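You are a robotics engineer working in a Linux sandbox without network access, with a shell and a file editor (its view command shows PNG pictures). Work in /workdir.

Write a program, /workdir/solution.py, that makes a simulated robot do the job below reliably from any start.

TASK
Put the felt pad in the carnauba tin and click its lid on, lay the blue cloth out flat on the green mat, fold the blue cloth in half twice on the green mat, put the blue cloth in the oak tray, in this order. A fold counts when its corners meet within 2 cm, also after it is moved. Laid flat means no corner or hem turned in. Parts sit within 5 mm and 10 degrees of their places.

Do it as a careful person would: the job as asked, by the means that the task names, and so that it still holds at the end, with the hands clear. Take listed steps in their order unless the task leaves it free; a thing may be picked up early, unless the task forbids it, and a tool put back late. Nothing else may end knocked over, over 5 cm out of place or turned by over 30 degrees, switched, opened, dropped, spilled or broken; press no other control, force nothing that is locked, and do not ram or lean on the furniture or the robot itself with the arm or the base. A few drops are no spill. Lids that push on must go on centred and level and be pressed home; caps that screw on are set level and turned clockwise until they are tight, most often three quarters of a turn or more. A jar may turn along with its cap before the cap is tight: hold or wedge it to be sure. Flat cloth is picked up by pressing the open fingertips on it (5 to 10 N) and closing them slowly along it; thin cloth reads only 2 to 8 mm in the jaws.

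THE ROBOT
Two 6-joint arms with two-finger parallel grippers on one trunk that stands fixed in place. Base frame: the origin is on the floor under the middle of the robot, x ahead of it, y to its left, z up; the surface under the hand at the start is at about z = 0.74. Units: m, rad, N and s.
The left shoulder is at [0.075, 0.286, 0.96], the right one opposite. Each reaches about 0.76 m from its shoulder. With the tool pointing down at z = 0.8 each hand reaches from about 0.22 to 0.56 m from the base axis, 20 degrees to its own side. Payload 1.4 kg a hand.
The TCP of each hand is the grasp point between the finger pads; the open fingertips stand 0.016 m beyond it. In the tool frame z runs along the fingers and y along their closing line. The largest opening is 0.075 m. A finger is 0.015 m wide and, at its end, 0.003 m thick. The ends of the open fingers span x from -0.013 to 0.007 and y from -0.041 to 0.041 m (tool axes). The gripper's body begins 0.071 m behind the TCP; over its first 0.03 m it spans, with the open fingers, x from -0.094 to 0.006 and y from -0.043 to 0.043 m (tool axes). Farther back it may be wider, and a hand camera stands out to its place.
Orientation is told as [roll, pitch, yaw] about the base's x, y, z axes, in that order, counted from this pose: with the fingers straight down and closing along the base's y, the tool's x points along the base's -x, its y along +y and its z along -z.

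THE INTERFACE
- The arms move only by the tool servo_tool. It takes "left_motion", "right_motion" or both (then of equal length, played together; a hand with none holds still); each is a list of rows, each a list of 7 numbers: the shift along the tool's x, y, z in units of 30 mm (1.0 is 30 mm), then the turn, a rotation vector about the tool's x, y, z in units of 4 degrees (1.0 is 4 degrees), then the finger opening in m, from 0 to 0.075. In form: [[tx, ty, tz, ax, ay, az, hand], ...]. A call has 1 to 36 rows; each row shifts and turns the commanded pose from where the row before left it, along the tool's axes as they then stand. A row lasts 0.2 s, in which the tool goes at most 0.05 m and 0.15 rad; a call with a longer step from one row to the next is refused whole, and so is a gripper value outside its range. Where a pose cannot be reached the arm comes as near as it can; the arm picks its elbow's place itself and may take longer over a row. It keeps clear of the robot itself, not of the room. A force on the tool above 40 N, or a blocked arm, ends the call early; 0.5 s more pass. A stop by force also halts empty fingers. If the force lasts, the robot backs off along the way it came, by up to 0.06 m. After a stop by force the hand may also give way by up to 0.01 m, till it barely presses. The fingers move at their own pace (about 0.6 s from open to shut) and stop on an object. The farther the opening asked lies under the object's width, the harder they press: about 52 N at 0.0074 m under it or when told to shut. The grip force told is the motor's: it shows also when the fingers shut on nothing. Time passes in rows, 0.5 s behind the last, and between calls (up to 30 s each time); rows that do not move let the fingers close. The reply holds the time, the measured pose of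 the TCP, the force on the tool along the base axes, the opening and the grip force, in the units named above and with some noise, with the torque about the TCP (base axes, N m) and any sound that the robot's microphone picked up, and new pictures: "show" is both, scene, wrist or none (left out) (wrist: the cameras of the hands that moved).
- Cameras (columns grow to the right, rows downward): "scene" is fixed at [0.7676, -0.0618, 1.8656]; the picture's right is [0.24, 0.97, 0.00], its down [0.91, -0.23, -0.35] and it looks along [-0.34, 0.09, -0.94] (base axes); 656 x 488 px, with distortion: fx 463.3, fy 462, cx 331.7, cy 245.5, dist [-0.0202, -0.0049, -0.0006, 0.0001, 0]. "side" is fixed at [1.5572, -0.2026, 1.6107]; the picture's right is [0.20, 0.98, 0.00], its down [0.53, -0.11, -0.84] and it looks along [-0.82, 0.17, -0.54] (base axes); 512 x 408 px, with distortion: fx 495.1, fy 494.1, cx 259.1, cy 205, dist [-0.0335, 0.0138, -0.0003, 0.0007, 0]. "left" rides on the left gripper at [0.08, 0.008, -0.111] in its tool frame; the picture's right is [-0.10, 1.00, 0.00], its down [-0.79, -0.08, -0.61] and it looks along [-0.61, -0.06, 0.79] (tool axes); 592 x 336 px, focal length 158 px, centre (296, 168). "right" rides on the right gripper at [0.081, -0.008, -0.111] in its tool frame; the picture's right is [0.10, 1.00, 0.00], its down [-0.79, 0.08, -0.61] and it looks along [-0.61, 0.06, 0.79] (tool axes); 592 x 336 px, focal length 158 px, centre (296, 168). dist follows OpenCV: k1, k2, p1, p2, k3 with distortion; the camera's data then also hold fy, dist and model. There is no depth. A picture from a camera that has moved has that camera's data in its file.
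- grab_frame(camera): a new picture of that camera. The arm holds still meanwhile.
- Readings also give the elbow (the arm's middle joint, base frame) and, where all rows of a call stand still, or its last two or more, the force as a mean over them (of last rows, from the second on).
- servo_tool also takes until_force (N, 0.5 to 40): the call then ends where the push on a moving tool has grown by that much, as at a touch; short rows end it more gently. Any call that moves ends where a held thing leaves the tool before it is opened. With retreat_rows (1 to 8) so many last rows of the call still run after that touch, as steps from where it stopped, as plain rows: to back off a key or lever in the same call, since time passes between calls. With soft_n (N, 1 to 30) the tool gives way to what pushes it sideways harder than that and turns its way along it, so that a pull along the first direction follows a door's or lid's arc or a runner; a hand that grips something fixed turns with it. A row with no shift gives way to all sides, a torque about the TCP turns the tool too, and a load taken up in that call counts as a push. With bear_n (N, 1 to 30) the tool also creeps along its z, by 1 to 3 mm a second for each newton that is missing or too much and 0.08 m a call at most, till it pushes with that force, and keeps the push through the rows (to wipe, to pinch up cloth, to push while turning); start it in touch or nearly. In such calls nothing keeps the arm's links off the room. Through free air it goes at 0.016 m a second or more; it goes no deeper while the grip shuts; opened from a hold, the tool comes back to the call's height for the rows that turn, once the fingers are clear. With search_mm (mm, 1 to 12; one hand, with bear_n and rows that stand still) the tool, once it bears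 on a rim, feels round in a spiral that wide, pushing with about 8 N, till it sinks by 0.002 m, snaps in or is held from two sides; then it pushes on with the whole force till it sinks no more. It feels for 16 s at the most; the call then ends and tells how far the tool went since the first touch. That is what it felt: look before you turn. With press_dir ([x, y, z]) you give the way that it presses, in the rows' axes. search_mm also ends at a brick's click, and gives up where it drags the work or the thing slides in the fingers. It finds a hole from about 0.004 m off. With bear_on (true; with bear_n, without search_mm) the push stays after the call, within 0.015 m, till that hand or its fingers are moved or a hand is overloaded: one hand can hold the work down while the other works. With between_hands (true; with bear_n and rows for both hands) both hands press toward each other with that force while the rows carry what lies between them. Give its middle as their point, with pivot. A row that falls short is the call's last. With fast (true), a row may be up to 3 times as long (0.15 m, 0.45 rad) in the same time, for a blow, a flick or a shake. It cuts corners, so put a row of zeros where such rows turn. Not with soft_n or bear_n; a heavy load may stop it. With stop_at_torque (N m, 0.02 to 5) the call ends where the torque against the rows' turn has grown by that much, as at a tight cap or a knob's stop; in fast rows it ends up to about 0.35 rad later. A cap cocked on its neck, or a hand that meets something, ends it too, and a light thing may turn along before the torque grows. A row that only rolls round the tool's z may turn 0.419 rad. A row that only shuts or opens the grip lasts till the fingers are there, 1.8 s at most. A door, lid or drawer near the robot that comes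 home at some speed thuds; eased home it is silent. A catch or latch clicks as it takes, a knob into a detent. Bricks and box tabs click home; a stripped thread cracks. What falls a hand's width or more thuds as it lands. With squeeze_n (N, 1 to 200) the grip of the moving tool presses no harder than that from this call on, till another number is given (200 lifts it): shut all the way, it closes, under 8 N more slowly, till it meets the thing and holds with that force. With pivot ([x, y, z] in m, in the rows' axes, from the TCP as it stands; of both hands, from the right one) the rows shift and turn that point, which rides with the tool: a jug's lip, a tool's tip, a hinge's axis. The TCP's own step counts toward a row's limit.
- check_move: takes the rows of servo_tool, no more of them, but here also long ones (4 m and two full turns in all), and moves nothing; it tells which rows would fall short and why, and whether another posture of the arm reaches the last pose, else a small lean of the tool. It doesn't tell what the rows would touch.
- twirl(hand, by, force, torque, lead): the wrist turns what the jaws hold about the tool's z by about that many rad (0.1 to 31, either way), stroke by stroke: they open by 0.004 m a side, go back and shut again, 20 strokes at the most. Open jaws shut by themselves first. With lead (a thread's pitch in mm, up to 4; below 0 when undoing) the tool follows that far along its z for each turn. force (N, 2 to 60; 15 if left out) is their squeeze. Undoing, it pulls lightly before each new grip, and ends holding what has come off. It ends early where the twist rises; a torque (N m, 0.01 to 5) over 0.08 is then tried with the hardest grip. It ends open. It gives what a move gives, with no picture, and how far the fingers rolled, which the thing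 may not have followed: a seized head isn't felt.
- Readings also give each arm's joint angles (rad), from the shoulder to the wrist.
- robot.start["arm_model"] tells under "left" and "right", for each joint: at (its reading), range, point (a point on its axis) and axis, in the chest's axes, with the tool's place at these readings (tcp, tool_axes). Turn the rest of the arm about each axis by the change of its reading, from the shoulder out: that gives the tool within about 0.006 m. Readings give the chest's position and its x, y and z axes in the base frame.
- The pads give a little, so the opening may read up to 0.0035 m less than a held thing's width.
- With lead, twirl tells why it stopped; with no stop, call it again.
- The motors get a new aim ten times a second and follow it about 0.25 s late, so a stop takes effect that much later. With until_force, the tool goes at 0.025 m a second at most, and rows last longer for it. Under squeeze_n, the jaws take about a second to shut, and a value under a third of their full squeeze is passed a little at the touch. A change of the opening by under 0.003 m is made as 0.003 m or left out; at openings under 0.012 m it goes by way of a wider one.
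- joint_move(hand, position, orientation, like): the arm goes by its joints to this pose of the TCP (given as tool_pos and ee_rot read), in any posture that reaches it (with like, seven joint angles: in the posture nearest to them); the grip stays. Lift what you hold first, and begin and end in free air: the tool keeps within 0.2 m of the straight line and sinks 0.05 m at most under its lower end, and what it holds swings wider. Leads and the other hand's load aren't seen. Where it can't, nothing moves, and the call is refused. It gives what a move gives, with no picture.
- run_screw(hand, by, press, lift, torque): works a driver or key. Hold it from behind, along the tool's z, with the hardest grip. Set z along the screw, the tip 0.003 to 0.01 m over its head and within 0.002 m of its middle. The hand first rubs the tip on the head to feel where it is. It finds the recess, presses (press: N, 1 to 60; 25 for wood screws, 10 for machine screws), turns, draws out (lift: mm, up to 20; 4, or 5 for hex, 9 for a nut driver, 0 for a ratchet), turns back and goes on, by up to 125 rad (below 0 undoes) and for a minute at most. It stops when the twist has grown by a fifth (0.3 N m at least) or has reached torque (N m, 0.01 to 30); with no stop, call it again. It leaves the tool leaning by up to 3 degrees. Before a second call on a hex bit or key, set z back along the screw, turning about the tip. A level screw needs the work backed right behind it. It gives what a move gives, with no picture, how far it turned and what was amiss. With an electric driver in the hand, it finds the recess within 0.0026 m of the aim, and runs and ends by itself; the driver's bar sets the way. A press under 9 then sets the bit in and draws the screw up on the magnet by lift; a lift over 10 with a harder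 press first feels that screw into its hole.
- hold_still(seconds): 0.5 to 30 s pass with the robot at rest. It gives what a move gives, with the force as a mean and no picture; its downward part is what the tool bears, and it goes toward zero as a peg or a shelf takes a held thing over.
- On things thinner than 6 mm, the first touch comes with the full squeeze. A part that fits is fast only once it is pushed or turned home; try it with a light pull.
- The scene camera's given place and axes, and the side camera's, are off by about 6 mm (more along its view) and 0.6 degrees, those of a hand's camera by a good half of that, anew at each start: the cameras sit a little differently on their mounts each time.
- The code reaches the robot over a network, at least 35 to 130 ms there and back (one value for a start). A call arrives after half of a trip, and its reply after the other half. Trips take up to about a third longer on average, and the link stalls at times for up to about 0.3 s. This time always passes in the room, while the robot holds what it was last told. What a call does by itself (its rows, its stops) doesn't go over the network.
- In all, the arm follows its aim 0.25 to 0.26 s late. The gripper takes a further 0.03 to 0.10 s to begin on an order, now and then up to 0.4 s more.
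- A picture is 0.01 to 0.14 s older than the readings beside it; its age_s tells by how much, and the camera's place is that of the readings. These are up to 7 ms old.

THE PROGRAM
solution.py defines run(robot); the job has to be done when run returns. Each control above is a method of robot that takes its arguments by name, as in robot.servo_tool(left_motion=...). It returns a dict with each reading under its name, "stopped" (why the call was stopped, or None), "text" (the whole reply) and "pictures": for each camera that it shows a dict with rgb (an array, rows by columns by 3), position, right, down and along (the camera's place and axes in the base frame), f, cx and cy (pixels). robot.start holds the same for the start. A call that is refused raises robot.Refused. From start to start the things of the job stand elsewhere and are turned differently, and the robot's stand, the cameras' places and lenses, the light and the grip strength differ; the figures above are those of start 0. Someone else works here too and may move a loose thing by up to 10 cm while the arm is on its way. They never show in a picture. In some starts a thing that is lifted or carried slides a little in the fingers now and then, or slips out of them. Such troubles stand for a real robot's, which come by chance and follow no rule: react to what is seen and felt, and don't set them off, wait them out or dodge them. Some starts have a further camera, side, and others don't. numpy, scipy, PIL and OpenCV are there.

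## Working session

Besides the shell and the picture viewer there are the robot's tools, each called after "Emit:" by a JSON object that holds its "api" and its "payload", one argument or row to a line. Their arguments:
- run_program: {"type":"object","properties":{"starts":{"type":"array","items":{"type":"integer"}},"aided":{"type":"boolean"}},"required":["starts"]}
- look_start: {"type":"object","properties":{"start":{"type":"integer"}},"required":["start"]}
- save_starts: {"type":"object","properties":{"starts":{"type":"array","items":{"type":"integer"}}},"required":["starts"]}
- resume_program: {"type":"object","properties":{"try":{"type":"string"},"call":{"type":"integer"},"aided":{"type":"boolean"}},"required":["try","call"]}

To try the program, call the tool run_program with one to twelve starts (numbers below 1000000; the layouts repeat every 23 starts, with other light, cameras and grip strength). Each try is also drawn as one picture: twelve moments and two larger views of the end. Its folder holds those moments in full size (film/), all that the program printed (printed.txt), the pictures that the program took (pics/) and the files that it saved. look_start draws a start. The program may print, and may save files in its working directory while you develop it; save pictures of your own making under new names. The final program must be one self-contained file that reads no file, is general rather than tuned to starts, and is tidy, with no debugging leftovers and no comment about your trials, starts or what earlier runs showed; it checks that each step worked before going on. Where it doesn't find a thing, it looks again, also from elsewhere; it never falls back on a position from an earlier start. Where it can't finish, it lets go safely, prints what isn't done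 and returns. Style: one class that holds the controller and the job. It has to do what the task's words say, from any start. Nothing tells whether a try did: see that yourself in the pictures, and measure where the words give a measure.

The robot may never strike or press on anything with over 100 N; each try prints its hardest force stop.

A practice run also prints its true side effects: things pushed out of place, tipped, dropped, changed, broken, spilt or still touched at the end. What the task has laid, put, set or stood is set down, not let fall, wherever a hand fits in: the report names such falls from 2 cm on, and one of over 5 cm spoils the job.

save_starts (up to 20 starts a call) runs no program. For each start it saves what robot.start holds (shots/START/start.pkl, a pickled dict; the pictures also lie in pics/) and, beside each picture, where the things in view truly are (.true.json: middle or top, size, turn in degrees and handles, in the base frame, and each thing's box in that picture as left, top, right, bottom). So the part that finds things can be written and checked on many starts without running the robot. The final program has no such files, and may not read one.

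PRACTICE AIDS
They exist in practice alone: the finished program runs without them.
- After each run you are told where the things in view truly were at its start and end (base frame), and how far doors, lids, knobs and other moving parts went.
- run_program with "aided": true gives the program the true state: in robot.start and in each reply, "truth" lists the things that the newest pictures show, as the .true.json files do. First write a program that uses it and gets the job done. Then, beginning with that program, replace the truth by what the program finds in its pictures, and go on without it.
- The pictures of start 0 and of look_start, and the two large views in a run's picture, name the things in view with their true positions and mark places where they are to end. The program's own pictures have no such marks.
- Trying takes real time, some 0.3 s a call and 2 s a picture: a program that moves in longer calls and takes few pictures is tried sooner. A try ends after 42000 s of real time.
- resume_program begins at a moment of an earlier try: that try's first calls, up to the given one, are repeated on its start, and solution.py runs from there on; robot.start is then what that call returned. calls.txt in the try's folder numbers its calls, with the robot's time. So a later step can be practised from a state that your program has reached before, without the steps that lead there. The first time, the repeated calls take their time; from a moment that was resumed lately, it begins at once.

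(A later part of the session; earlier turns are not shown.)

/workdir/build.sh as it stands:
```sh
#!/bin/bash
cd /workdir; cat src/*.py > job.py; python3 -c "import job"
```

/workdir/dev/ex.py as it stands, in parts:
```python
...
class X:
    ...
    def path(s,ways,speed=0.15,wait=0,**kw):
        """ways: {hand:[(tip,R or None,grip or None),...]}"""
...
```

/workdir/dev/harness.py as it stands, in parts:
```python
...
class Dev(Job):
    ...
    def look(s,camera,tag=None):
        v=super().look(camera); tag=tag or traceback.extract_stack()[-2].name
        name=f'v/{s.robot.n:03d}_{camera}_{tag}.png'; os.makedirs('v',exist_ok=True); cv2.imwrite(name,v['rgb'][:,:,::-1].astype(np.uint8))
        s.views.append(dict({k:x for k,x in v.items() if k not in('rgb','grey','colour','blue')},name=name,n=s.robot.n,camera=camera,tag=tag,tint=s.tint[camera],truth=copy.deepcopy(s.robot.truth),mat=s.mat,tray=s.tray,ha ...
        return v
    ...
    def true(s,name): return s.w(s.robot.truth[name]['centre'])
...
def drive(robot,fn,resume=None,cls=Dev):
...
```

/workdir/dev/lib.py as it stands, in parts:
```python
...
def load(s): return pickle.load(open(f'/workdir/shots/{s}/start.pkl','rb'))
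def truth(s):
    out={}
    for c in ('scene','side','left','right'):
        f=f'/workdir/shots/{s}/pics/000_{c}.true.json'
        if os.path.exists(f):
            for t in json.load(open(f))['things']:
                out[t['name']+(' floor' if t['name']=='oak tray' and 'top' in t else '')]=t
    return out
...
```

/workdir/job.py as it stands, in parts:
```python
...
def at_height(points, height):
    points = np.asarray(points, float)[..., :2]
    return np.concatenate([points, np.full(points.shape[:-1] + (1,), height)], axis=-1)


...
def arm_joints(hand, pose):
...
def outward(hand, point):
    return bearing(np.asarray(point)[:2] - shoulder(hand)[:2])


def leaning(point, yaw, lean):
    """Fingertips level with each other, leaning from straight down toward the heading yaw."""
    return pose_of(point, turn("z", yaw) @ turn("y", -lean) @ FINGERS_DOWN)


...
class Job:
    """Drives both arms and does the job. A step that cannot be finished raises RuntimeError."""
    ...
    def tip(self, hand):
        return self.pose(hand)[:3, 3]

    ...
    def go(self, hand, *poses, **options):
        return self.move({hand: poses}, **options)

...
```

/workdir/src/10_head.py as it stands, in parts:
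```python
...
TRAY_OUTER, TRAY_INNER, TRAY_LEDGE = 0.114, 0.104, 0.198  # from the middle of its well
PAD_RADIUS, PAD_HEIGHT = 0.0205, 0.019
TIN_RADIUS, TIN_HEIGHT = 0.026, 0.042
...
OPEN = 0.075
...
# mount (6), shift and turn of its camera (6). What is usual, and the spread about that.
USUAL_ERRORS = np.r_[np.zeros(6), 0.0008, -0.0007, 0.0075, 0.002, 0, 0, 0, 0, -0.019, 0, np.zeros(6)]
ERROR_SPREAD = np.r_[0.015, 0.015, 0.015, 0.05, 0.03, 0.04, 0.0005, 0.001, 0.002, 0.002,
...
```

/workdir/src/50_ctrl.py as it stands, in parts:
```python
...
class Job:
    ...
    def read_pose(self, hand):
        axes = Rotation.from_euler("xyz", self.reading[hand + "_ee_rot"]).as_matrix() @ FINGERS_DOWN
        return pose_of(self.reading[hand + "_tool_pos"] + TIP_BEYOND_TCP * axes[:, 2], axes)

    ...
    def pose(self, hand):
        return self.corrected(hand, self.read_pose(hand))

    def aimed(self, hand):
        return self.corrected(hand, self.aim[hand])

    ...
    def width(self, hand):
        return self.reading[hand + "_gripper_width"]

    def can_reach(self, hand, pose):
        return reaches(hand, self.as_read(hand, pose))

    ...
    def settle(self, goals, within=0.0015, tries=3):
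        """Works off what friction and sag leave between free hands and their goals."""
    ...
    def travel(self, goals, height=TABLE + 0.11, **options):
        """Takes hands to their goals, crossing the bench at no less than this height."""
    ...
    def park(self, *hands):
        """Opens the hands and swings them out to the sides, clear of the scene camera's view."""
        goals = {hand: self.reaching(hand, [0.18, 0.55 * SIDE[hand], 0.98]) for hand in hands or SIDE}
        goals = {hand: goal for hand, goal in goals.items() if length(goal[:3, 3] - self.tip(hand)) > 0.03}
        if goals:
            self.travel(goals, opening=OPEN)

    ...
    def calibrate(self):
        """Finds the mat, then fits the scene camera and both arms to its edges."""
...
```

View /workdir/view/m.png

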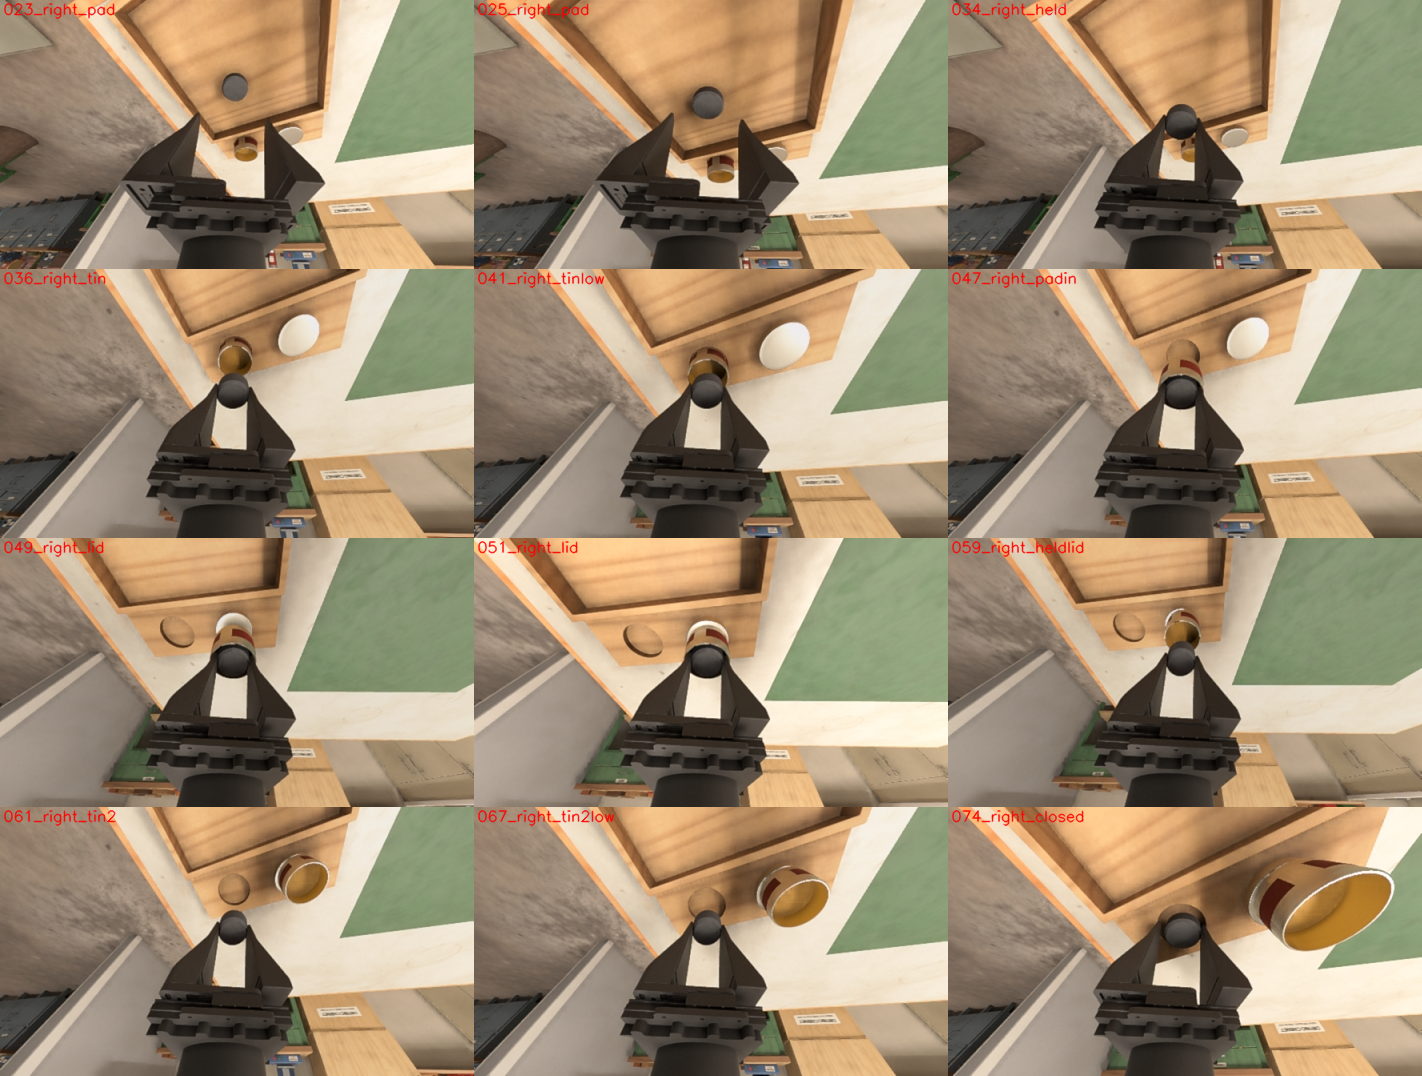

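```bash
cd /workdir && python3 - <<'E'
import re
s=open('src/10_head.py').read()
a=s.index('USUAL_ERRORS = '); 
s=s[:a]+'''USUAL_ERRORS = np.r_[0, 0.004, 0.009, 0, 0, 0, 0.001, 0, 0.0073, 0.002, 0, 0, 0, 0, -0.018, 0, np.zeros(6)]
ERROR_SPREAD = np.r_[0.006, 0.008, 0.008, 0.06, 0.02, 0.04, 0.0003, 0.0005, 0.001, 0.0015,
                     0.025, 0.02, 0.005, 0.003, 0.004, 0.01, 0.0025, 0.0025, 0.004, 0.006, 0.006, 0.006]


'''
s=s.replace('PAD_RADIUS, PAD_HEIGHT = 0.0205, 0.019','PAD_RADIUS, PAD_HEIGHT = 0.019, 0.019')
open('src/10_head.py','w').write(s)
E
./build.sh
cat > solution.py <<'E'
import sys; sys.path.insert(0,'/workdir/dev')
from harness import *
def exp(j):
    j.calibrate(); j.park(); j.look('scene','tray'); h='right'
    pad,tin,lid=[j.true(n) for n in('felt pad','carnauba wax tin','carnauba tin lid')]
    def common(a,b):
        for lean in np.arange(0.1,1,.03):
            if all(j.can_reach(h,leaning(at_height(p,z),outward(h,p),lean)) for p in(a,b) for z in(.75,.84)): return lean
    def P(p,z): return leaning(at_height(p,z),outward(h,p),lean)
    T=lambda n:{k:v for k,v in j.robot.truth[n].items() if k in('centre','tilt','size','top_z')}
    lean=common(pad,tin); print('lean',lean)
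    j.travel({h:P(pad,.84)}); j.look(h,'pad'); pad=j.true('felt pad')
    j.go(h,P(pad,.785),opening=.056); j.look(h,'pad'); pad=j.true('felt pad'); j.go(h,P(pad,.78)); j.settle({h:P(pad,.78)})
    j.go(h,P(pad,.759),speed=.08); j.settle({h:P(pad,.759)},.001); j.look(h,'padlow'); print(pad)
    j.go(h,None,opening=0,squeeze_n=15)
    j.go(h,P(pad,.84)); j.look(h,'held'); print(j.true('felt pad')-j.tip(h),T('felt pad'))
    j.go(h,P(tin,.84)); j.look(h,'tin'); tin=j.true('carnauba wax tin'); off=j.true('felt pad')-j.tip(h); print(off)
    j.go(h,P(tin-off,.81)); j.settle({h:P(tin-off,.81)},.001); j.look(h,'tinlow')
    j.go(h,P(tin-off,.792),until_force=5); j.look(h,'in'); print('in',j.true('felt pad')-tin)
    j.go(h,None,opening=j.width(h)+.012); j.go(h,P(tin-off,.84),speed=.1); j.go(h,None,opening=OPEN); j.look(h,'padin')
    print('pad',j.true('felt pad')-j.true('carnauba wax tin'),T('felt pad'),j.true('carnauba wax tin')-tin)
    lean=common(lid,tin); print('lean',lean)
    j.travel({h:P(lid,.84)}); j.look(h,'lid'); lid=j.true('carnauba tin lid')
    j.go(h,P(lid,.80)); j.look(h,'lid'); lid=j.true('carnauba tin lid'); j.go(h,P(lid,.795)); j.settle({h:P(lid,.795)})
    j.go(h,P(lid,.761),speed=.08); j.settle({h:P(lid,.761)},.001); j.look(h,'lidlow')
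    j.go(h,None,opening=0,squeeze_n=30)
    j.go(h,P(lid,.84)); j.look(h,'heldlid'); print(j.true('carnauba tin lid')-j.tip(h),T('carnauba tin lid'))
    j.go(h,P(tin,.84)); j.look(h,'tin2'); j.look('side','tin2'); tin=j.true('carnauba wax tin'); off=j.true('carnauba tin lid')-j.tip(h); print(off)
    j.go(h,P(tin-off,.803)); j.settle({h:P(tin-off,.803)},.001); j.look(h,'tin2low')
    j.go(h,P(tin-off,.77),until_force=6); j.look(h,'on'); print('on',j.true('carnauba tin lid')-tin,T('carnauba tin lid'))
    j.go(h,None,rows=10,bear_n=28,press_dir=(-j.pose(h)[2,:3]).tolist()); print(j.reading['text']); j.look(h,'pressed'); print('pressed',j.true('carnauba tin lid')-tin,T('carnauba tin lid'),[k for k in j.reading if not k.startswith(('left','right'))])
    j.go(h,None,opening=OPEN); j.go(h,P(tin-off,.84)); j.look(h,'closed'); print('aim off',j.aimed(h)[:3,3]-j.tip(h)); print('closed',j.true('carnauba tin lid')-tin,T('carnauba tin lid'))
    j.park(); j.look('scene','end')
def run(robot): drive(robot,exp)
E
```

```text
(no output)
```

Emit:
{"api": "run_program", "payload": {
  "starts": [0,2,5,7],
  "aided": true
}}

```text
start 0: the program ran to its end; ended at 73 s after 77 calls; force stops 1, the hardest at 70 N; side effects: none; picture: runs/008_start0/film.png
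truly, at the start (base frame, m): felt pad middle [0.379, -0.412, 0.757], turned 95.0 degrees; carnauba tin lid middle [0.506, -0.334, 0.765], turned 5.0 degrees; blue cloth middle [0.497, 0.381, 0.759], its own corners [[0.464, 0.439, 0.741], [0.408, 0.352, 0.753], [0.602, 0.358, 0.741], [0.563, 0.501, 0.741]], 25% lying open; green mat top [0.47, 0.02, 0.74], turned -90.0 degrees; oak tray top [0.355, -0.394, 0.748], turned 95.0 degrees; oak tray middle [0.397, -0.39, 0.756], turned 95.0 degrees; carnauba wax tin middle [0.515, -0.429, 0.769], turned 95.0 degrees
truly, at the end (base frame, m): felt pad middle [0.519, -0.429, 0.777], turned 99.0 degrees; carnauba tin lid middle [0.517, -0.427, 0.793], turned -7.0 degrees; blue cloth middle [0.497, 0.381, 0.759], its own corners [[0.464, 0.439, 0.741], [0.408, 0.352, 0.753], [0.602, 0.358, 0.741], [0.563, 0.501, 0.741]], 25% lying open; green mat top [0.47, 0.02, 0.74], turned -90.0 degrees; oak tray top [0.355, -0.394, 0.748], turned 95.0 degrees; oak tray middle [0.397, -0.39, 0.756], turned 95.0 degrees; carnauba wax tin middle [0.516, -0.429, 0.769], turned 95.0 degrees
 real 69 cpu 3

start 2: the program ran to its end; ended at 71 s after 73 calls; force stops 1, the hardest at 40 N; side effects: none; picture: runs/008_start2/film.png
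truly, at the start (base frame, m): felt pad middle [0.4, -0.487, 0.757], turned -152.0 degrees; carnauba tin lid middle [0.28, -0.398, 0.765], turned 118.0 degrees; blue cloth middle [0.446, 0.201, 0.76], its own corners [[0.408, 0.254, 0.741], [0.347, 0.184, 0.757], [0.532, 0.161, 0.741], [0.526, 0.308, 0.741]], 24% lying open; green mat top [0.42, -0.18, 0.74], turned -90.0 degrees; oak tray top [0.392, -0.515, 0.748], turned -152.0 degrees; carnauba wax tin middle [0.364, -0.354, 0.769], turned -152.0 degrees; oak tray middle [0.373, -0.478, 0.756], turned -152.0 degrees
truly, at the end (base frame, m): felt pad middle [0.314, -0.497, 0.757], turned -148.0 degrees; carnauba tin lid middle [0.366, -0.354, 0.787], turned 132.0 degrees; blue cloth middle [0.446, 0.201, 0.76], its own corners [[0.408, 0.254, 0.741], [0.347, 0.184, 0.757], [0.532, 0.161, 0.741], [0.526, 0.308, 0.741]], 24% lying open; green mat top [0.42, -0.18, 0.74], turned -90.0 degrees; oak tray top [0.392, -0.515, 0.748], turned -152.0 degrees; oak tray middle [0.373, -0.478, 0.756], turned -152.0 degrees; carnauba wax tin middle [0.366, -0.354, 0.769], turned -152.0 degrees
 real 66 cpu 3

start 5: the program ran to its end; ended at 76 s after 80 calls; force stops 1, the hardest at 105 N; side effects: none; picture: runs/008_start5/film.png
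truly, at the start (base frame, m): felt pad middle [0.456, -0.479, 0.757], turned -21.0 degrees; carnauba tin lid middle [0.469, -0.628, 0.765], turned -111.0 degrees; blue cloth middle [0.556, 0.204, 0.76], its own corners [[0.527, 0.264, 0.741], [0.475, 0.183, 0.753], [0.625, 0.195, 0.741], [0.6, 0.32, 0.741]], 22% lying open; green mat top [0.52, -0.13, 0.74], turned -90.0 degrees; oak tray top [0.483, -0.466, 0.748], turned -21.0 degrees; carnauba wax tin middle [0.38, -0.594, 0.769], turned -21.0 degrees; oak tray middle [0.468, -0.505, 0.756], turned -21.0 degrees
truly, at the end (base frame, m): felt pad middle [0.384, -0.595, 0.777], turned -40.0 degrees; carnauba tin lid middle [0.388, -0.602, 0.793], turned -121.0 degrees; blue cloth middle [0.556, 0.204, 0.76], its own corners [[0.527, 0.264, 0.741], [0.475, 0.183, 0.753], [0.625, 0.195, 0.741], [0.6, 0.32, 0.741]], 22% lying open; green mat top [0.52, -0.13, 0.74], turned -90.0 degrees; oak tray top [0.483, -0.466, 0.748], turned -21.0 degrees; carnauba wax tin middle [0.381, -0.595, 0.769], turned -21.0 degrees; oak tray middle [0.468, -0.505, 0.756], turned -21.0 degrees
 real 75 cpu 3

start 7: the program ran to its end; ended at 78 s after 80 calls; force stops 0; side effects: none; picture: runs/008_start7/film.png
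truly, at the start (base frame, m): felt pad middle [0.443, -0.473, 0.757], turned 91.0 degrees; carnauba tin lid middle [0.576, -0.406, 0.765], turned 1.0 degrees; blue cloth middle [0.496, 0.241, 0.758], its own corners [[0.444, 0.27, 0.741], [0.416, 0.173, 0.75], [0.589, 0.243, 0.743], [0.544, 0.37, 0.741]], 26% lying open; green mat top [0.47, -0.08, 0.74], turned -90.0 degrees; oak tray top [0.421, -0.454, 0.748], turned 91.0 degrees; oak tray middle [0.463, -0.453, 0.756], turned 91.0 degrees; carnauba wax tin middle [0.578, -0.501, 0.769], turned 91.0 degrees
truly, at the end (base frame, m): felt pad middle [0.58, -0.502, 0.777], turned 97.0 degrees; carnauba tin lid middle [0.589, -0.508, 0.793], turned -6.0 degrees; blue cloth middle [0.496, 0.241, 0.758], its own corners [[0.444, 0.27, 0.741], [0.416, 0.173, 0.75], [0.589, 0.243, 0.743], [0.544, 0.37, 0.741]], 26% lying open; green mat top [0.47, -0.08, 0.74], turned -90.0 degrees; oak tray top [0.421, -0.454, 0.748], turned 91.0 degrees; oak tray middle [0.463, -0.453, 0.756], turned 91.0 degrees; carnauba wax tin middle [0.579, -0.502, 0.769], turned 91.0 degrees
 real 78 cpu 3
```

```bash
cd /workdir && sed -n '/^lean/,$p' runs/008_start0/log.txt | cut -c1-260; for s in 2 5 7; do echo == $s; sed -n '/^pad /,$p' runs/008_start$s/log.txt | grep -v '^left\|^right\|^chest' | tail -n 18| cut -c1-260; done
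```

```text
lean 0.1
#20 t27+2.9 exp r[ 0.368 -0.43   0.842] F[ 1 -1  0] w75.0 g0 
#22 t28+1.2 exp r[ 0.368 -0.429  0.786] F[-2  1  1] w56.3 g0 
#24 t29+1.0 exp r[ 0.368 -0.429  0.782] F[-1  0  0] w56.3 g0 
#25 t30+0.7 settle r[ 0.367 -0.427  0.78 ] F[0 0 1] w56.3 g0 
#26 t31+1.1 exp r[ 0.368 -0.428  0.761] F[0 0 1] w56.3 g0 
#27 t32+0.8 settle r[ 0.366 -0.428  0.759] F[2 0 1] w56.3 g0 
#28 t33+0.8 settle r[ 0.365 -0.427  0.758] F[ 0 -1  1] w56.3 g0 
#29 t33+0.8 settle r[ 0.365 -0.427  0.758] F[0 0 0] w56.3 g0 
[ 0.365 -0.427  0.757]
#31 t36+2.7 exp r[ 0.365 -0.427  0.758] F[0 1 0] w34.5 g11 
#32 t37+1.0 exp r[ 0.365 -0.428  0.838] F[ 0  0 -1] w34.3 g11 
[ 0.     0.001 -0.001] {'centre': [0.379, -0.411, 0.837], 'size': [0.041, 0.041, 0.019], 'tilt': 1}
#34 t39+1.5 exp r[ 0.504 -0.445  0.841] F[-3  1  0] w34.3 g11 
[-0.    -0.     0.001]
#36 t40+0.9 exp r[ 0.504 -0.447  0.813] F[ 1 -1  0] w34.3 g10 
#37 t40+0.8 settle r[ 0.5   -0.445  0.805] F[2 1 0] w34.3 g10 
#38 t41+0.8 settle r[ 0.502 -0.445  0.809] F[-1 -1  0] w34.3 g11 
#40 t43+1.5 exp r[ 0.504 -0.446  0.795] F[-2  0  0] w34.3 g10 
in [ 0.003 -0.     0.026]
#42 t44+1.1 exp r[ 0.503 -0.446  0.792] F[1 0 0] w46.4 g0 
#43 t45+1.2 exp r[ 0.502 -0.445  0.835] F[0 0 0] w46.4 g0 
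#44 t46+1.2 exp r[ 0.502 -0.445  0.835] F[ 0 -1  1] w75.0 g0 
pad [ 0.003 -0.     0.008] {'centre': [0.518, -0.429, 0.777], 'size': [0.041, 0.041, 0.019], 'tilt': 0} [0. 0. 0.]
lean 0.1
#46 t48+1.8 exp r[ 0.493 -0.351  0.837] F[1 0 0] w75.0 g0 
#48 t49+0.9 exp r[ 0.495 -0.353  0.805] F[0 0 0] w75.0 g0 
#50 t50+0.9 exp r[ 0.495 -0.352  0.799] F[-1  0 -1] w75.0 g0 
#51 t50+0.8 settle r[ 0.494 -0.351  0.795] F[0 1 0] w75.0 g0 
#52 t51+0.8 settle r[ 0.492 -0.35   0.792] F[0 0 0] w75.0 g0 
#53 t52+0.8 settle r[ 0.492 -0.35   0.793] F[0 0 0] w75.0 g0 
#54 t53+1.2 exp r[ 0.496 -0.351  0.764] F[0 0 0] w75.0 g0 
#55 t54+0.8 settle r[ 0.493 -0.35   0.76 ] F[ 1 -1 -1] w75.0 g0 
#56 t55+0.8 settle r[ 0.493 -0.35   0.76 ] F[ 0  0 -1] w75.0 g0 
#57 t56+0.8 settle r[ 0.493 -0.351  0.76 ] F[0 1 0] w75.0 g0 
#59 t57+1.7 exp r[ 0.492 -0.35   0.76 ] F[2 0 0] w56.1 g31 
#60 t58+1.0 exp r[ 0.494 -0.349  0.836] F[-1  0  0] w56.1 g31 
[0.    0.    0.005] {'centre': [0.507, -0.333, 0.841], 'size': [0.057, 0.056, 0.013], 'tilt': 0}
#62 t60+1.4 exp r[ 0.502 -0.445  0.839] F[-3  1  0] w56.1 g31 
[0.    0.    0.006]
#65 t61+1.1 exp r[ 0.502 -0.446  0.808] F[-2  1  0] w56.1 g30 
#66 t62+0.8 settle r[ 0.502 -0.445  0.803] F[1 0 0] w56.1 g31 
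#67 t62+0.8 settle r[ 0.502 -0.446  0.803] F[ 0 -1  0] w56.1 g31 
#69 t64+2.0 exp r[ 0.5   -0.445  0.791] F[-1  0 -1] w56.1 g31 stopped in row 1 (right hand): the force on the tool changed by as much as 
on [0.    0.002 0.028] {'centre': [0.515, -0.427, 0.797], 'size': [0.057, 0.056, 0.013], 'tilt': 1}
#71 t67+2.8 exp r[ 0.503 -0.446  0.786] F[-2  2 16] w56.3 g32 
time_s: 67.3
left_tool_pos: [0.189, 0.5597, 0.9973]
left_ee_rot: [0.046, -0.102, 1.133]
left_wrist_force: [0.6, -0.1, 1.1]
left_mean force: [0.05, -0.14, 0.04]
left_ft_torque: [0.02, -0.01, 0.0]
left_gripper_width: 0.075
left_grasp_force: 0.1
left_joint angles: [-1.087, 0.145, 0.0, 1.59, 1.307, 1.621, 0.044]
left_elbow: [0.0871, 0.351, 1.221]
right_tool_pos: [0.5168, -0.431, 0.8019]
right_ee_rot: [0.007, -0.139, -0.371]
right_wrist_force: [-2.3, 2.1, 16.5]
right_mean force: [-0.48, 0.43, 12.5]
right_ft_torque: [-0.21, 0.16, -0.02]
right_gripper_width: 0.0563
right_grasp_force: 32.1
right_joint angles: [-0.286, 0.986, 0.0, 1.065, 0.951, 1.576, 0.086]
right_elbow: [0.2901, -0.3679, 1.1061]
right joints allow a turn about the tool's z of: [1.92, -2.094]
chest position: [-0.0004, 0.0002, 0.96]
chest axes: [[1.0, 0.0, 0.0003], [0.0, 1.0, -0.0003], [-0.0003, 0.0003, 1.0]]
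pressed [0.002 0.001 0.027] {'centre': [0.517, -0.428, 0.796], 'size': [0.057, 0.056, 0.013], 'tilt': 3} ['stopped', 'text', 'time_s', 'chest position', 'chest axes', 'truth', 'pictures']
#73 t68+1.0 exp r[ 0.508 -0.447  0.76 ] F[ 1 -1  0] w75.0 g0 stopped in row 1 (right hand): the force on the tool passed its limit at 70 stops so far: 1, the hardest at 70 N
#74 t69+1.0 exp r[ 0.507 -0.447  0.802] F[ 2 -1  0] w75.0 g0  stops so far: 1, the hardest at 70 N
aim off [-0.006  0.002  0.038]
closed [0.002 0.002 0.024] {'centre': [0.517, -0.427, 0.793], 'size': [0.057, 0.056, 0.013], 'tilt': 15}
#76 t72+3.1 park r[ 0.186 -0.555  0.942] F[ 0 -1  0] w75.0 g0  stops so far: 1, the hardest at 70 N
RESULT None
== 2
[0.    0.    0.005] {'centre': [0.279, -0.398, 0.842], 'size': [0.057, 0.056, 0.013], 'tilt': 1}
#58 t59+1.2 exp r[ 0.357 -0.358  0.84 ] F[-1  0  0] w56.2 g27 
[-0.    -0.001  0.005]
#61 t60+0.9 exp r[ 0.359 -0.358  0.805] F[ 0 -1  0] w56.2 g28 
#62 t61+0.8 settle r[ 0.359 -0.357  0.803] F[0 0 0] w56.2 g27 
#63 t61+0.7 settle r[ 0.358 -0.357  0.802] F[ 1  0 -1] w56.2 g26 
#65 t63+1.9 exp r[ 0.358 -0.357  0.783] F[0 0 0] w56.2 g27 stopped in row 1 (right hand): the force on the tool changed by as much as 
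on [ 0.001 -0.     0.019] {'centre': [0.365, -0.354, 0.788], 'size': [0.057, 0.056, 0.013], 'tilt': 0}
#67 t66+2.6 exp r[ 0.359 -0.357  0.773] F[-1  0 26] w56.2 g27  heard: snap
time_s: 65.9
heard: snap
pressed [ 0.002 -0.     0.017] {'centre': [0.366, -0.354, 0.786], 'size': [0.057, 0.056, 0.013], 'tilt': 0} ['stopped', 'text', 'time_s', 'chest position', 'chest axes', 'heard', 'truth', 'pictures']
#69 t67+1.0 exp r[ 0.359 -0.357  0.76 ] F[1 1 0] w75.0 g0 stopped in row 1 (right hand): the force on the tool passed its limit at 40 stops so far: 1, the hardest at 40 N
#70 t68+0.9 exp r[ 0.36  -0.358  0.816] F[0 0 0] w75.0 g0  stops so far: 1, the hardest at 40 N
aim off [-0.002  0.002  0.024]
closed [ 0.002 -0.     0.018] {'centre': [0.366, -0.354, 0.787], 'size': [0.057, 0.056, 0.013], 'tilt': 0}
#72 t71+2.8 park r[ 0.181 -0.551  0.954] F[1 0 0] w75.0 g0  stops so far: 1, the hardest at 40 N
RESULT None
== 5
[0.002 0.003 0.005] {'centre': [0.47, -0.625, 0.834], 'size': [0.057, 0.056, 0.013], 'tilt': 3}
#64 t63+1.3 exp r[ 0.376 -0.606  0.836] F[ 2 -2 -1] w55.7 g26 
[0.003 0.002 0.004]
#67 t64+1.3 exp r[ 0.374 -0.608  0.806] F[1 0 0] w55.7 g26 
#68 t65+0.8 settle r[ 0.371 -0.606  0.801] F[ 2 -1  1] w55.7 g26 
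#69 t66+0.8 settle r[ 0.37  -0.605  0.8  ] F[1 0 0] w55.7 g26 
#70 t66+0.7 settle r[ 0.37  -0.605  0.8  ] F[ 0  0 -1] w55.7 g26 
#72 t69+2.1 exp r[ 0.374 -0.608  0.793] F[2 0 2] w55.7 g26 stopped in row 1 (right hand): the force on the tool changed by as much as 
on [ 0.004 -0.004  0.027] {'centre': [0.384, -0.598, 0.796], 'size': [0.057, 0.056, 0.013], 'tilt': 1}
#74 t72+2.9 exp r[ 0.379 -0.613  0.786] F[-4  3 17] w55.4 g28 
time_s: 71.5
pressed [ 0.008 -0.008  0.024] {'centre': [0.388, -0.602, 0.793], 'size': [0.057, 0.056, 0.013], 'tilt': 24} ['stopped', 'text', 'time_s', 'chest position', 'chest axes', 'truth', 'pictures']
#76 t72+1.0 exp r[ 0.376 -0.611  0.761] F[0 1 1] w75.0 g0 stopped in row 1 (right hand): the force on the tool passed its limit at 10 stops so far: 1, the hardest at 105 N
#77 t74+1.0 exp r[ 0.375 -0.611  0.805] F[ 1 -1 -1] w75.0 g0  stops so far: 1, the hardest at 105 N
aim off [-0.005  0.005  0.035]
closed [ 0.008 -0.008  0.024] {'centre': [0.388, -0.602, 0.793], 'size': [0.057, 0.056, 0.013], 'tilt': 24}
#79 t76+2.3 park r[ 0.179 -0.552  0.94 ] F[ 1 -1  0] w75.0 g0  stops so far: 1, the hardest at 105 N
RESULT None
== 7
[-0.     0.001 -0.   ] {'centre': [0.581, -0.405, 0.837], 'size': [0.057, 0.056, 0.013], 'tilt': 2}
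#64 t63+1.4 exp r[ 0.584 -0.493  0.842] F[-5  1 -1] w56.2 g27 
[ 0.008  0.003 -0.002]
#67 t64+1.1 exp r[ 0.579 -0.494  0.804] F[ 2 -2  0] w56.2 g27 
#68 t65+0.8 settle r[ 0.572 -0.494  0.798] F[ 2 -1  0] w56.2 g27 
#69 t66+0.8 settle r[ 0.571 -0.495  0.8  ] F[-1  0 -1] w56.2 g27 
#70 t67+0.9 settle r[ 0.572 -0.495  0.803] F[0 0 0] w56.2 g27 
#72 t69+2.2 exp r[ 0.58  -0.497  0.797] F[ 0 -1  0] w56.2 g27 stopped in row 1 (right hand): the force on the tool changed by as much as 
on [ 0.004 -0.003  0.027] {'centre': [0.583, -0.503, 0.796], 'size': [0.057, 0.056, 0.013], 'tilt': 1}
#74 t72+2.7 exp r[ 0.592 -0.501  0.785] F[-6  2 12] w56.2 g29 
time_s: 71.8
pressed [ 0.012 -0.007  0.025] {'centre': [0.591, -0.507, 0.794], 'size': [0.057, 0.056, 0.013], 'tilt': 27} ['stopped', 'text', 'time_s', 'chest position', 'chest axes', 'truth', 'pictures']
#76 t73+1.2 exp r[ 0.587 -0.499  0.763] F[-7  1  7] w74.9 g0 
#77 t74+1.0 exp r[ 0.571 -0.492  0.769] F[-2  0  0] w74.9 g0 
aim off [ 0.001 -0.003  0.071]
closed [ 0.01  -0.008  0.024] {'centre': [0.589, -0.508, 0.793], 'size': [0.057, 0.056, 0.013], 'tilt': 25}
#79 t77+3.4 park r[ 0.177 -0.547  0.913] F[ 1 -2  1] w74.9 g0 
RESULT None
```

```bash
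cd /workdir && cat > dev/fr.py <<'E'
import sys; sys.path.insert(0,'/workdir/dev')
from harness import *
for run in sys.argv[1:]:
    st=pickle.load(open(f'runs/{run}/states.pkl','rb')); h='right'; last=None; print(run)
    for n,s in sorted(st.items()):
        j=Job.__new__(Job); j.__dict__.update(s)
        if last is not None and s['reading']['time_s']==last[0]: continue
        qa=arm_joints(h,j.aim[h]); q=arm_joints(h,j.read_pose(h))
        if last is not None and 19<n<70: print(n,'dcmd',((qa-last[1])*1000).round().astype(int),'dq',((q-last[2])*1000).round().astype(int),'lag',((qa-q)*1000).round().astype(int),np.round(s['reading'][h+'_wrist_force'],0))
        last=(s['reading']['time_s'],qa,q)
E
python3 dev/fr.py 008_start0 008_start7; grep -n "pad\|^\[" runs/008_start2/log.txt | head; sed -n '/^lean/,$p' runs/008_start2/log.txt | head -12
```

```text
008_start0
20 dcmd [ 719  336  162 -492  -13   -8] dq [ 713  334  143 -477  -11   -3] lag [ 6 -3 14 -6  3  2] [ 1. -1.  0.]
22 dcmd [  -1  106   92 -198    0   -1] dq [   2  104   98 -204    3   -1] lag [ 3 -1  8  0 -1  2] [-2.  1.  1.]
24 dcmd [  0  11   6 -18   0   0] dq [ 0 13  1 -9 -1  0] lag [ 3 -3 13 -8  1  2] [-1.  0. -0.]
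25 dcmd [ 2 -3 12 -8  0  2] dq [ 4  0  8 -8  0  2] lag [ 1 -7 17 -9  1  2] [-0. -0.  1.]
26 dcmd [ -2  54  10 -64   0  -2] dq [ -1  48  13 -62   0  -1] lag [  0  -1  13 -10   1   1] [ 0. -0.  1.]
27 dcmd [  0  -2  13 -11   0   0] dq [ -4   1  13 -13  -2  -2] lag [ 3 -3 14 -8  3  3] [2. 0. 1.]
28 dcmd [ 2 -3  3 -1  0  2] dq [4 1 2 2 2 2] lag [  1  -7  15 -11   1   2] [ 0. -1.  1.]
29 dcmd [-1  0 -4  4  0 -1] dq [0 0 0 0 0 0] lag [ 1 -7 11 -7  1  2] [ 0. -0.  0.]
31 dcmd [0 0 0 0 0 0] dq [0 0 0 0 0 0] lag [ 1 -7 11 -7  1  2] [-0.  1. -0.]
32 dcmd [   0 -163 -132  296    0    0] dq [  -1 -159 -125  291    0    1] lag [  2 -11   4  -2   2   2] [ 0.  0. -1.]
34 dcmd [  67  543 -909  362   -2   -9] dq [  72  538 -920  366    0   -2] lag [-2 -6 15 -5 -1 -6] [-3.  1.  0.]
36 dcmd [   1   21   80 -102    0    0] dq [ -3  27  63 -87  -2  -5] lag [  2 -11  32 -20   1  -1] [ 1. -1.  0.]
37 dcmd [  1 -10  28 -18   0   1] dq [  1  -1  36 -23   1   1] lag [  3 -19  25 -15   0  -1] [2. 1. 0.]
38 dcmd [  1   3 -23  19   0   1] dq [  2   2 -21  17   0   0] lag [  2 -18  23 -13   0   0] [-1. -1.  0.]
40 dcmd [ -2  25  32 -58   0  -2] dq [ -2  14  27 -53   0   0] lag [  1  -7  28 -17   0  -2] [-2. -0. -0.]
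42 dcmd [0 0 0 0 0 0] dq [ -1   1  13 -10  -1  -1] lag [ 2 -8 15 -8  1 -1] [ 1. -0. -0.]
43 dcmd [   0  -39 -120  159    0    0] dq [   3  -33 -111  149    2    1] lag [ -1 -14   6   3   0  -2] [-0.  0. -0.]
44 dcmd [0 0 0 0 0 0] dq [-1 -3  3 -3 -2 -1] lag [  0 -12   3   5   1  -1] [ 0. -1.  1.]
46 dcmd [ 201 -136  247 -110   -4    0] dq [ 199 -128  226  -87   -2    0] lag [  2 -20  24 -19  -1  -1] [ 1. -0.  0.]
48 dcmd [   0   44   85 -129    0    0] dq [  -3   25   86 -129   -1   -2] lag [  6  -1  23 -18   0   0] [-0. -0.  0.]
50 dcmd [  0   7   8 -15   0   0] dq [  2   8  10 -15   0   1] lag [  4  -3  22 -19   0  -1] [-1.  0. -1.]
51 dcmd [  3  -2  18 -16   0   3] dq [  2   2  13 -16   0   0] lag [  5  -8  27 -19   0   2] [0. 1. 0.]
52 dcmd [ 1 -5  8 -3  0  1] dq [ 3 -2 13 -9  0  1] lag [  4 -10  21 -13   1   3] [0. 0. 0.]
53 dcmd [-1 -1 -7  8  0 -1] dq [-1  2 -4  6  0 -1] lag [  4 -13  18 -11   1   3] [-0. -0.  0.]
54 dcmd [ -3  61  26 -88   0  -3] dq [ -2  54  21 -81   1   0] lag [  2  -5  24 -18   0  -1] [ 0. -0.  0.]
55 dcmd [  1  -5  19 -15   0   1] dq [  1  -1  22 -18   0  -1] lag [  2  -9  21 -15   1   2] [ 1. -1. -1.]
56 dcmd [ 1 -1 -3  4  0  0] dq [0 0 0 0 0 0] lag [  2 -10  18 -11   1   2] [-0. -0. -1.]
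57 dcmd [ 0 -1 -3  4  0  0] dq [-1 -1  0  0  0 -1] lag [  3 -10  14  -7   1   3] [-0.  1. -0.]
59 dcmd [0 0 0 0 0 0] dq [ 1 -1  2  1  2  1] lag [ 2 -9 13 -8 -1  2] [ 2. -0.  0.]
60 dcmd [  -2  -97 -152  249    0   -2] dq [   1  -93 -148  242   -2    1] lag [ -1 -14   9  -1   0  -2] [-1.  0. -0.]
62 dcmd [-202  135 -245  109    4    0] dq [-201  118 -229  100    5   -5] lag [-2  2 -7  8 -1  2] [-3.  1.  0.]
65 dcmd [  -1   26  101 -126    0    0] dq [  -5   22   84 -107   -2   -2] lag [  1   5  10 -11   2   4] [-2.  1. -0.]
66 dcmd [  1   0  16 -16   0   1] dq [  3   4  14 -18   0   2] lag [ 0  1 12 -9  1  3] [1. 0. 0.]
67 dcmd [-1 -3  5 -2  0 -1] dq [-2  0  1 -1  0 -2] lag [  0  -2  17 -11   1   4] [-0. -1.  0.]
69 dcmd [  0  11  11 -23   0   0] dq [  1  15  17 -24   1   0] lag [-1 -6 11 -9  0  4] [-1. -0. -1.]
008_start7
20 dcmd [ 655  307  226 -920  -16  -63] dq [ 650  329  178 -895  -14  -62] lag [ -1 -14  34 -17  -1   1] [-1. -1.  1.]
22 dcmd [  -1  114   76 -190    0   -1] dq [  -3  111   72 -185   -2    0] lag [  1 -11  38 -22   0   0] [ 1. -0.  1.]
24 dcmd [  0  12   5 -17   0   0] dq [  4  12   6 -15   2   1] lag [ -3 -11  37 -23  -2  -1] [-0.  0.  0.]
25 dcmd [ -2 -10  33 -23  -1  -2] dq [ -4  -1  29 -19  -3  -1] lag [ -2 -20  41 -27   0  -3] [ 0. -1.  0.]
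26 dcmd [ 0 -6  1  5  0  0] dq [2 0 4 0 2 1] lag [ -3 -25  38 -23  -3  -3] [ 1. -0. -1.]
27 dcmd [-1 -4 -7 11  0 -1] dq [-2 -5  2  3  0 -1] lag [ -2 -23  28 -15  -2  -3] [-0. -0. -0.]
28 dcmd [  2  72 -11 -61   1   2] dq [ -2  58  -8 -55  -3  -2] lag [  2 -10  25 -21   1   1] [-2.  1.  1.]
29 dcmd [ 2 -6 14 -8  1  1] dq [ 4 -1  1 -5  3  2] lag [  0 -15  38 -24  -1   1] [-0. -1.  0.]
30 dcmd [ -1  -7  18 -11   0  -1] dq [-1  0 17 -8  0  1] lag [ -1 -22  39 -28  -2  -1] [-0. -1. -0.]
31 dcmd [-1 -3 -5  8  0 -1] dq [ 0 -1  1 -2  0  0] lag [ -1 -24  33 -17  -2  -1] [-0.  0.  1.]
33 dcmd [0 0 0 0 0 0] dq [-1 -2  0 -3 -1 -2] lag [  0 -22  33 -15  -1   1] [-1.  1. -0.]
34 dcmd [   1 -162 -123  286    1    1] dq [   3 -157 -117  276    1    2] lag [ -1 -27  27  -5  -1   0] [-1.  1. -0.]
36 dcmd [  48  557 -972  411   -2   -3] dq [   46   562 -1005   436    -6    -5] lag [  1 -33  61 -30   2   3] [-5.  2. -0.]
38 dcmd [  -6  -14  146 -133    0    0] dq [  -2   -7  153 -132    0    4] lag [ -3 -39  54 -31   2  -2] [ 3. -0. -0.]
39 dcmd [ -3 -14   6   8  -1  -3] dq [ -2 -16   0   4   0   0] lag [ -3 -37  60 -27   1  -4] [ 1. -1. -0.]
40 dcmd [ -1 -14  32 -19   0  -1] dq [  0 -12  29 -14   0   0] lag [ -4 -39  63 -32   0  -5] [ 5. -2.  0.]
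42 dcmd [  4  50  -7 -43   1   3] dq [  2  33   5 -41   0   0] lag [ -2 -22  51 -34   2  -2] [-3.  1.  0.]
44 dcmd [0 0 0 0 0 0] dq [ -1   3 -14   1   2  -3] lag [ -2 -25  65 -34  -1   1] [-1.  1.  0.]
45 dcmd [   1  -48 -101  150    0    0] dq [   3  -24 -108  152    2    1] lag [ -4 -49  72 -37  -2   1] [-3.  1. -1.]
46 dcmd [0 0 0 0 0 0] dq [-3 -1 -5  4 -3 -2] lag [ -1 -48  77 -41   1   3] [ 0. -0.  1.]
48 dcmd [ 166 -113  212  -97   -7   -6] dq [ 168 -125  226 -107   -2   -3] lag [ -4 -36  63 -31  -4   0] [ 1. -1.  0.]
50 dcmd [   0   49   74 -123    0    0] dq [  -4   32   77 -119   -2   -1] lag [ -1 -19  60 -34  -2   0] [-3.  1.  1.]
52 dcmd [  0   7   7 -14   0   0] dq [  2  10   4 -12   0   1] lag [ -2 -22  63 -37  -2   0] [ 0. -0.  0.]
53 dcmd [ -1 -19  55 -36  -1  -1] dq [  0  -5  62 -36  -1   1] lag [ -4 -36  56 -37  -2  -3] [ 1.  0. -2.]
54 dcmd [ -2   0 -28  28  -1  -2] dq [  0  -2 -19  17   0  -2] lag [ -5 -34  47 -25  -3  -2] [ 2.  0. -1.]
55 dcmd [-2 -2 -6  8 -1 -1] dq [ -2  -1 -12  10   0   0] lag [ -5 -36  53 -27  -4  -4] [ 1.  0. -1.]
56 dcmd [  4  79  14 -93   2   4] dq [  1  63  11 -85   0  -1] lag [ -1 -19  56 -35  -2   2] [ 0. -0.  1.]
57 dcmd [ -1 -16  45 -29   0  -1] dq [ -1 -13  39 -42  -1   1] lag [ -1 -22  62 -23  -1   0] [ 2. -0.  1.]
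58 dcmd [ -1 -16  39 -23   0   0] dq [  0 -17  39 -34   1   2] lag [ -2 -21  62 -12  -2  -3] [ 2. -1.  2.]
59 dcmd [ -1 -10  27 -17   0  -1] dq [ -2 -10  25 -21  -2   0] lag [ -1 -22  64  -8   0  -4] [1. 0. 3.]
61 dcmd [0 0 0 0 0 0] dq [ 2 -7 10 -1  0  0] lag [ -3 -15  54  -7   0  -4] [1. 1. 2.]
62 dcmd [   2  -73 -226  299    1    2] dq [   0  -56 -221  314   -1   -1] lag [ -1 -32  49 -22   2   0] [-1.  1. -1.]
64 dcmd [-160  153 -288  133    7    6] dq [-160  155 -308  147    9    4] lag [ -2 -33  70 -36   0   2] [-5.  1. -1.]
67 dcmd [  -8   -2  152 -150    0    0] dq [  -5    6  138 -139    1    2] lag [ -5 -41  84 -47  -1   0] [ 2. -2. -0.]
68 dcmd [ -4 -27  53 -27  -2  -4] dq [ -4 -21  60 -31   0   0] lag [ -5 -47  77 -43  -2  -4] [ 2. -1. -0.]
69 dcmd [ -1  -3 -10  13   0  -1] dq [-2 -3 -3  9 -1 -2] lag [ -4 -47  69 -38  -1  -3] [-1.  0. -1.]
18:[ 0.341 -0.501  0.757]
21:[-0.036  0.001 -0.079] {'centre': [0.314, -0.497, 0.757], 'size': [0.041, 0.041, 0.019], 'tilt': 0}
23:[-0.052 -0.142 -0.082]
33:pad [-0.05  -0.143 -0.012] {'centre': [0.314, -0.497, 0.757], 'size': [0.041, 0.041, 0.019], 'tilt': 0} [0. 0. 0.]
43:[0.    0.    0.005] {'centre': [0.279, -0.398, 0.842], 'size': [0.057, 0.056, 0.013], 'tilt': 1}
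45:[-0.    -0.001  0.005]
lean 0.1
#20 t29+2.7 exp r[ 0.394 -0.491  0.843] F[ 2 -1  0] w75.0 g0 
#22 t30+1.0 exp r[ 0.395 -0.491  0.788] F[1 0 0] w55.7 g0 
#24 t31+1.1 exp r[ 0.342 -0.501  0.778] F[0 0 0] w55.7 g0 
#25 t31+0.7 settle r[ 0.342 -0.501  0.78 ] F[ 0  0 -1] w55.7 g0 
#26 t32+1.0 exp r[ 0.345 -0.504  0.764] F[0 0 0] w55.7 g0 
#27 t33+0.7 settle r[ 0.342 -0.501  0.759] F[ 0 -1  0] w55.7 g0 
#28 t34+0.8 settle r[ 0.342 -0.501  0.759] F[0 0 0] w55.7 g0 
[ 0.341 -0.501  0.757]
#30 t38+4.0 exp r[ 0.339 -0.498  0.756] F[ 1 -1  0] w0.0 g18 
#31 t39+1.0 exp r[ 0.343 -0.5    0.836] F[ 0 -1 -1] w0.0 g18 
[-0.036  0.001 -0.079] {'centre': [0.314, -0.497, 0.757], 'size': [0.041, 0.041, 0.019], 'tilt': 0}
```

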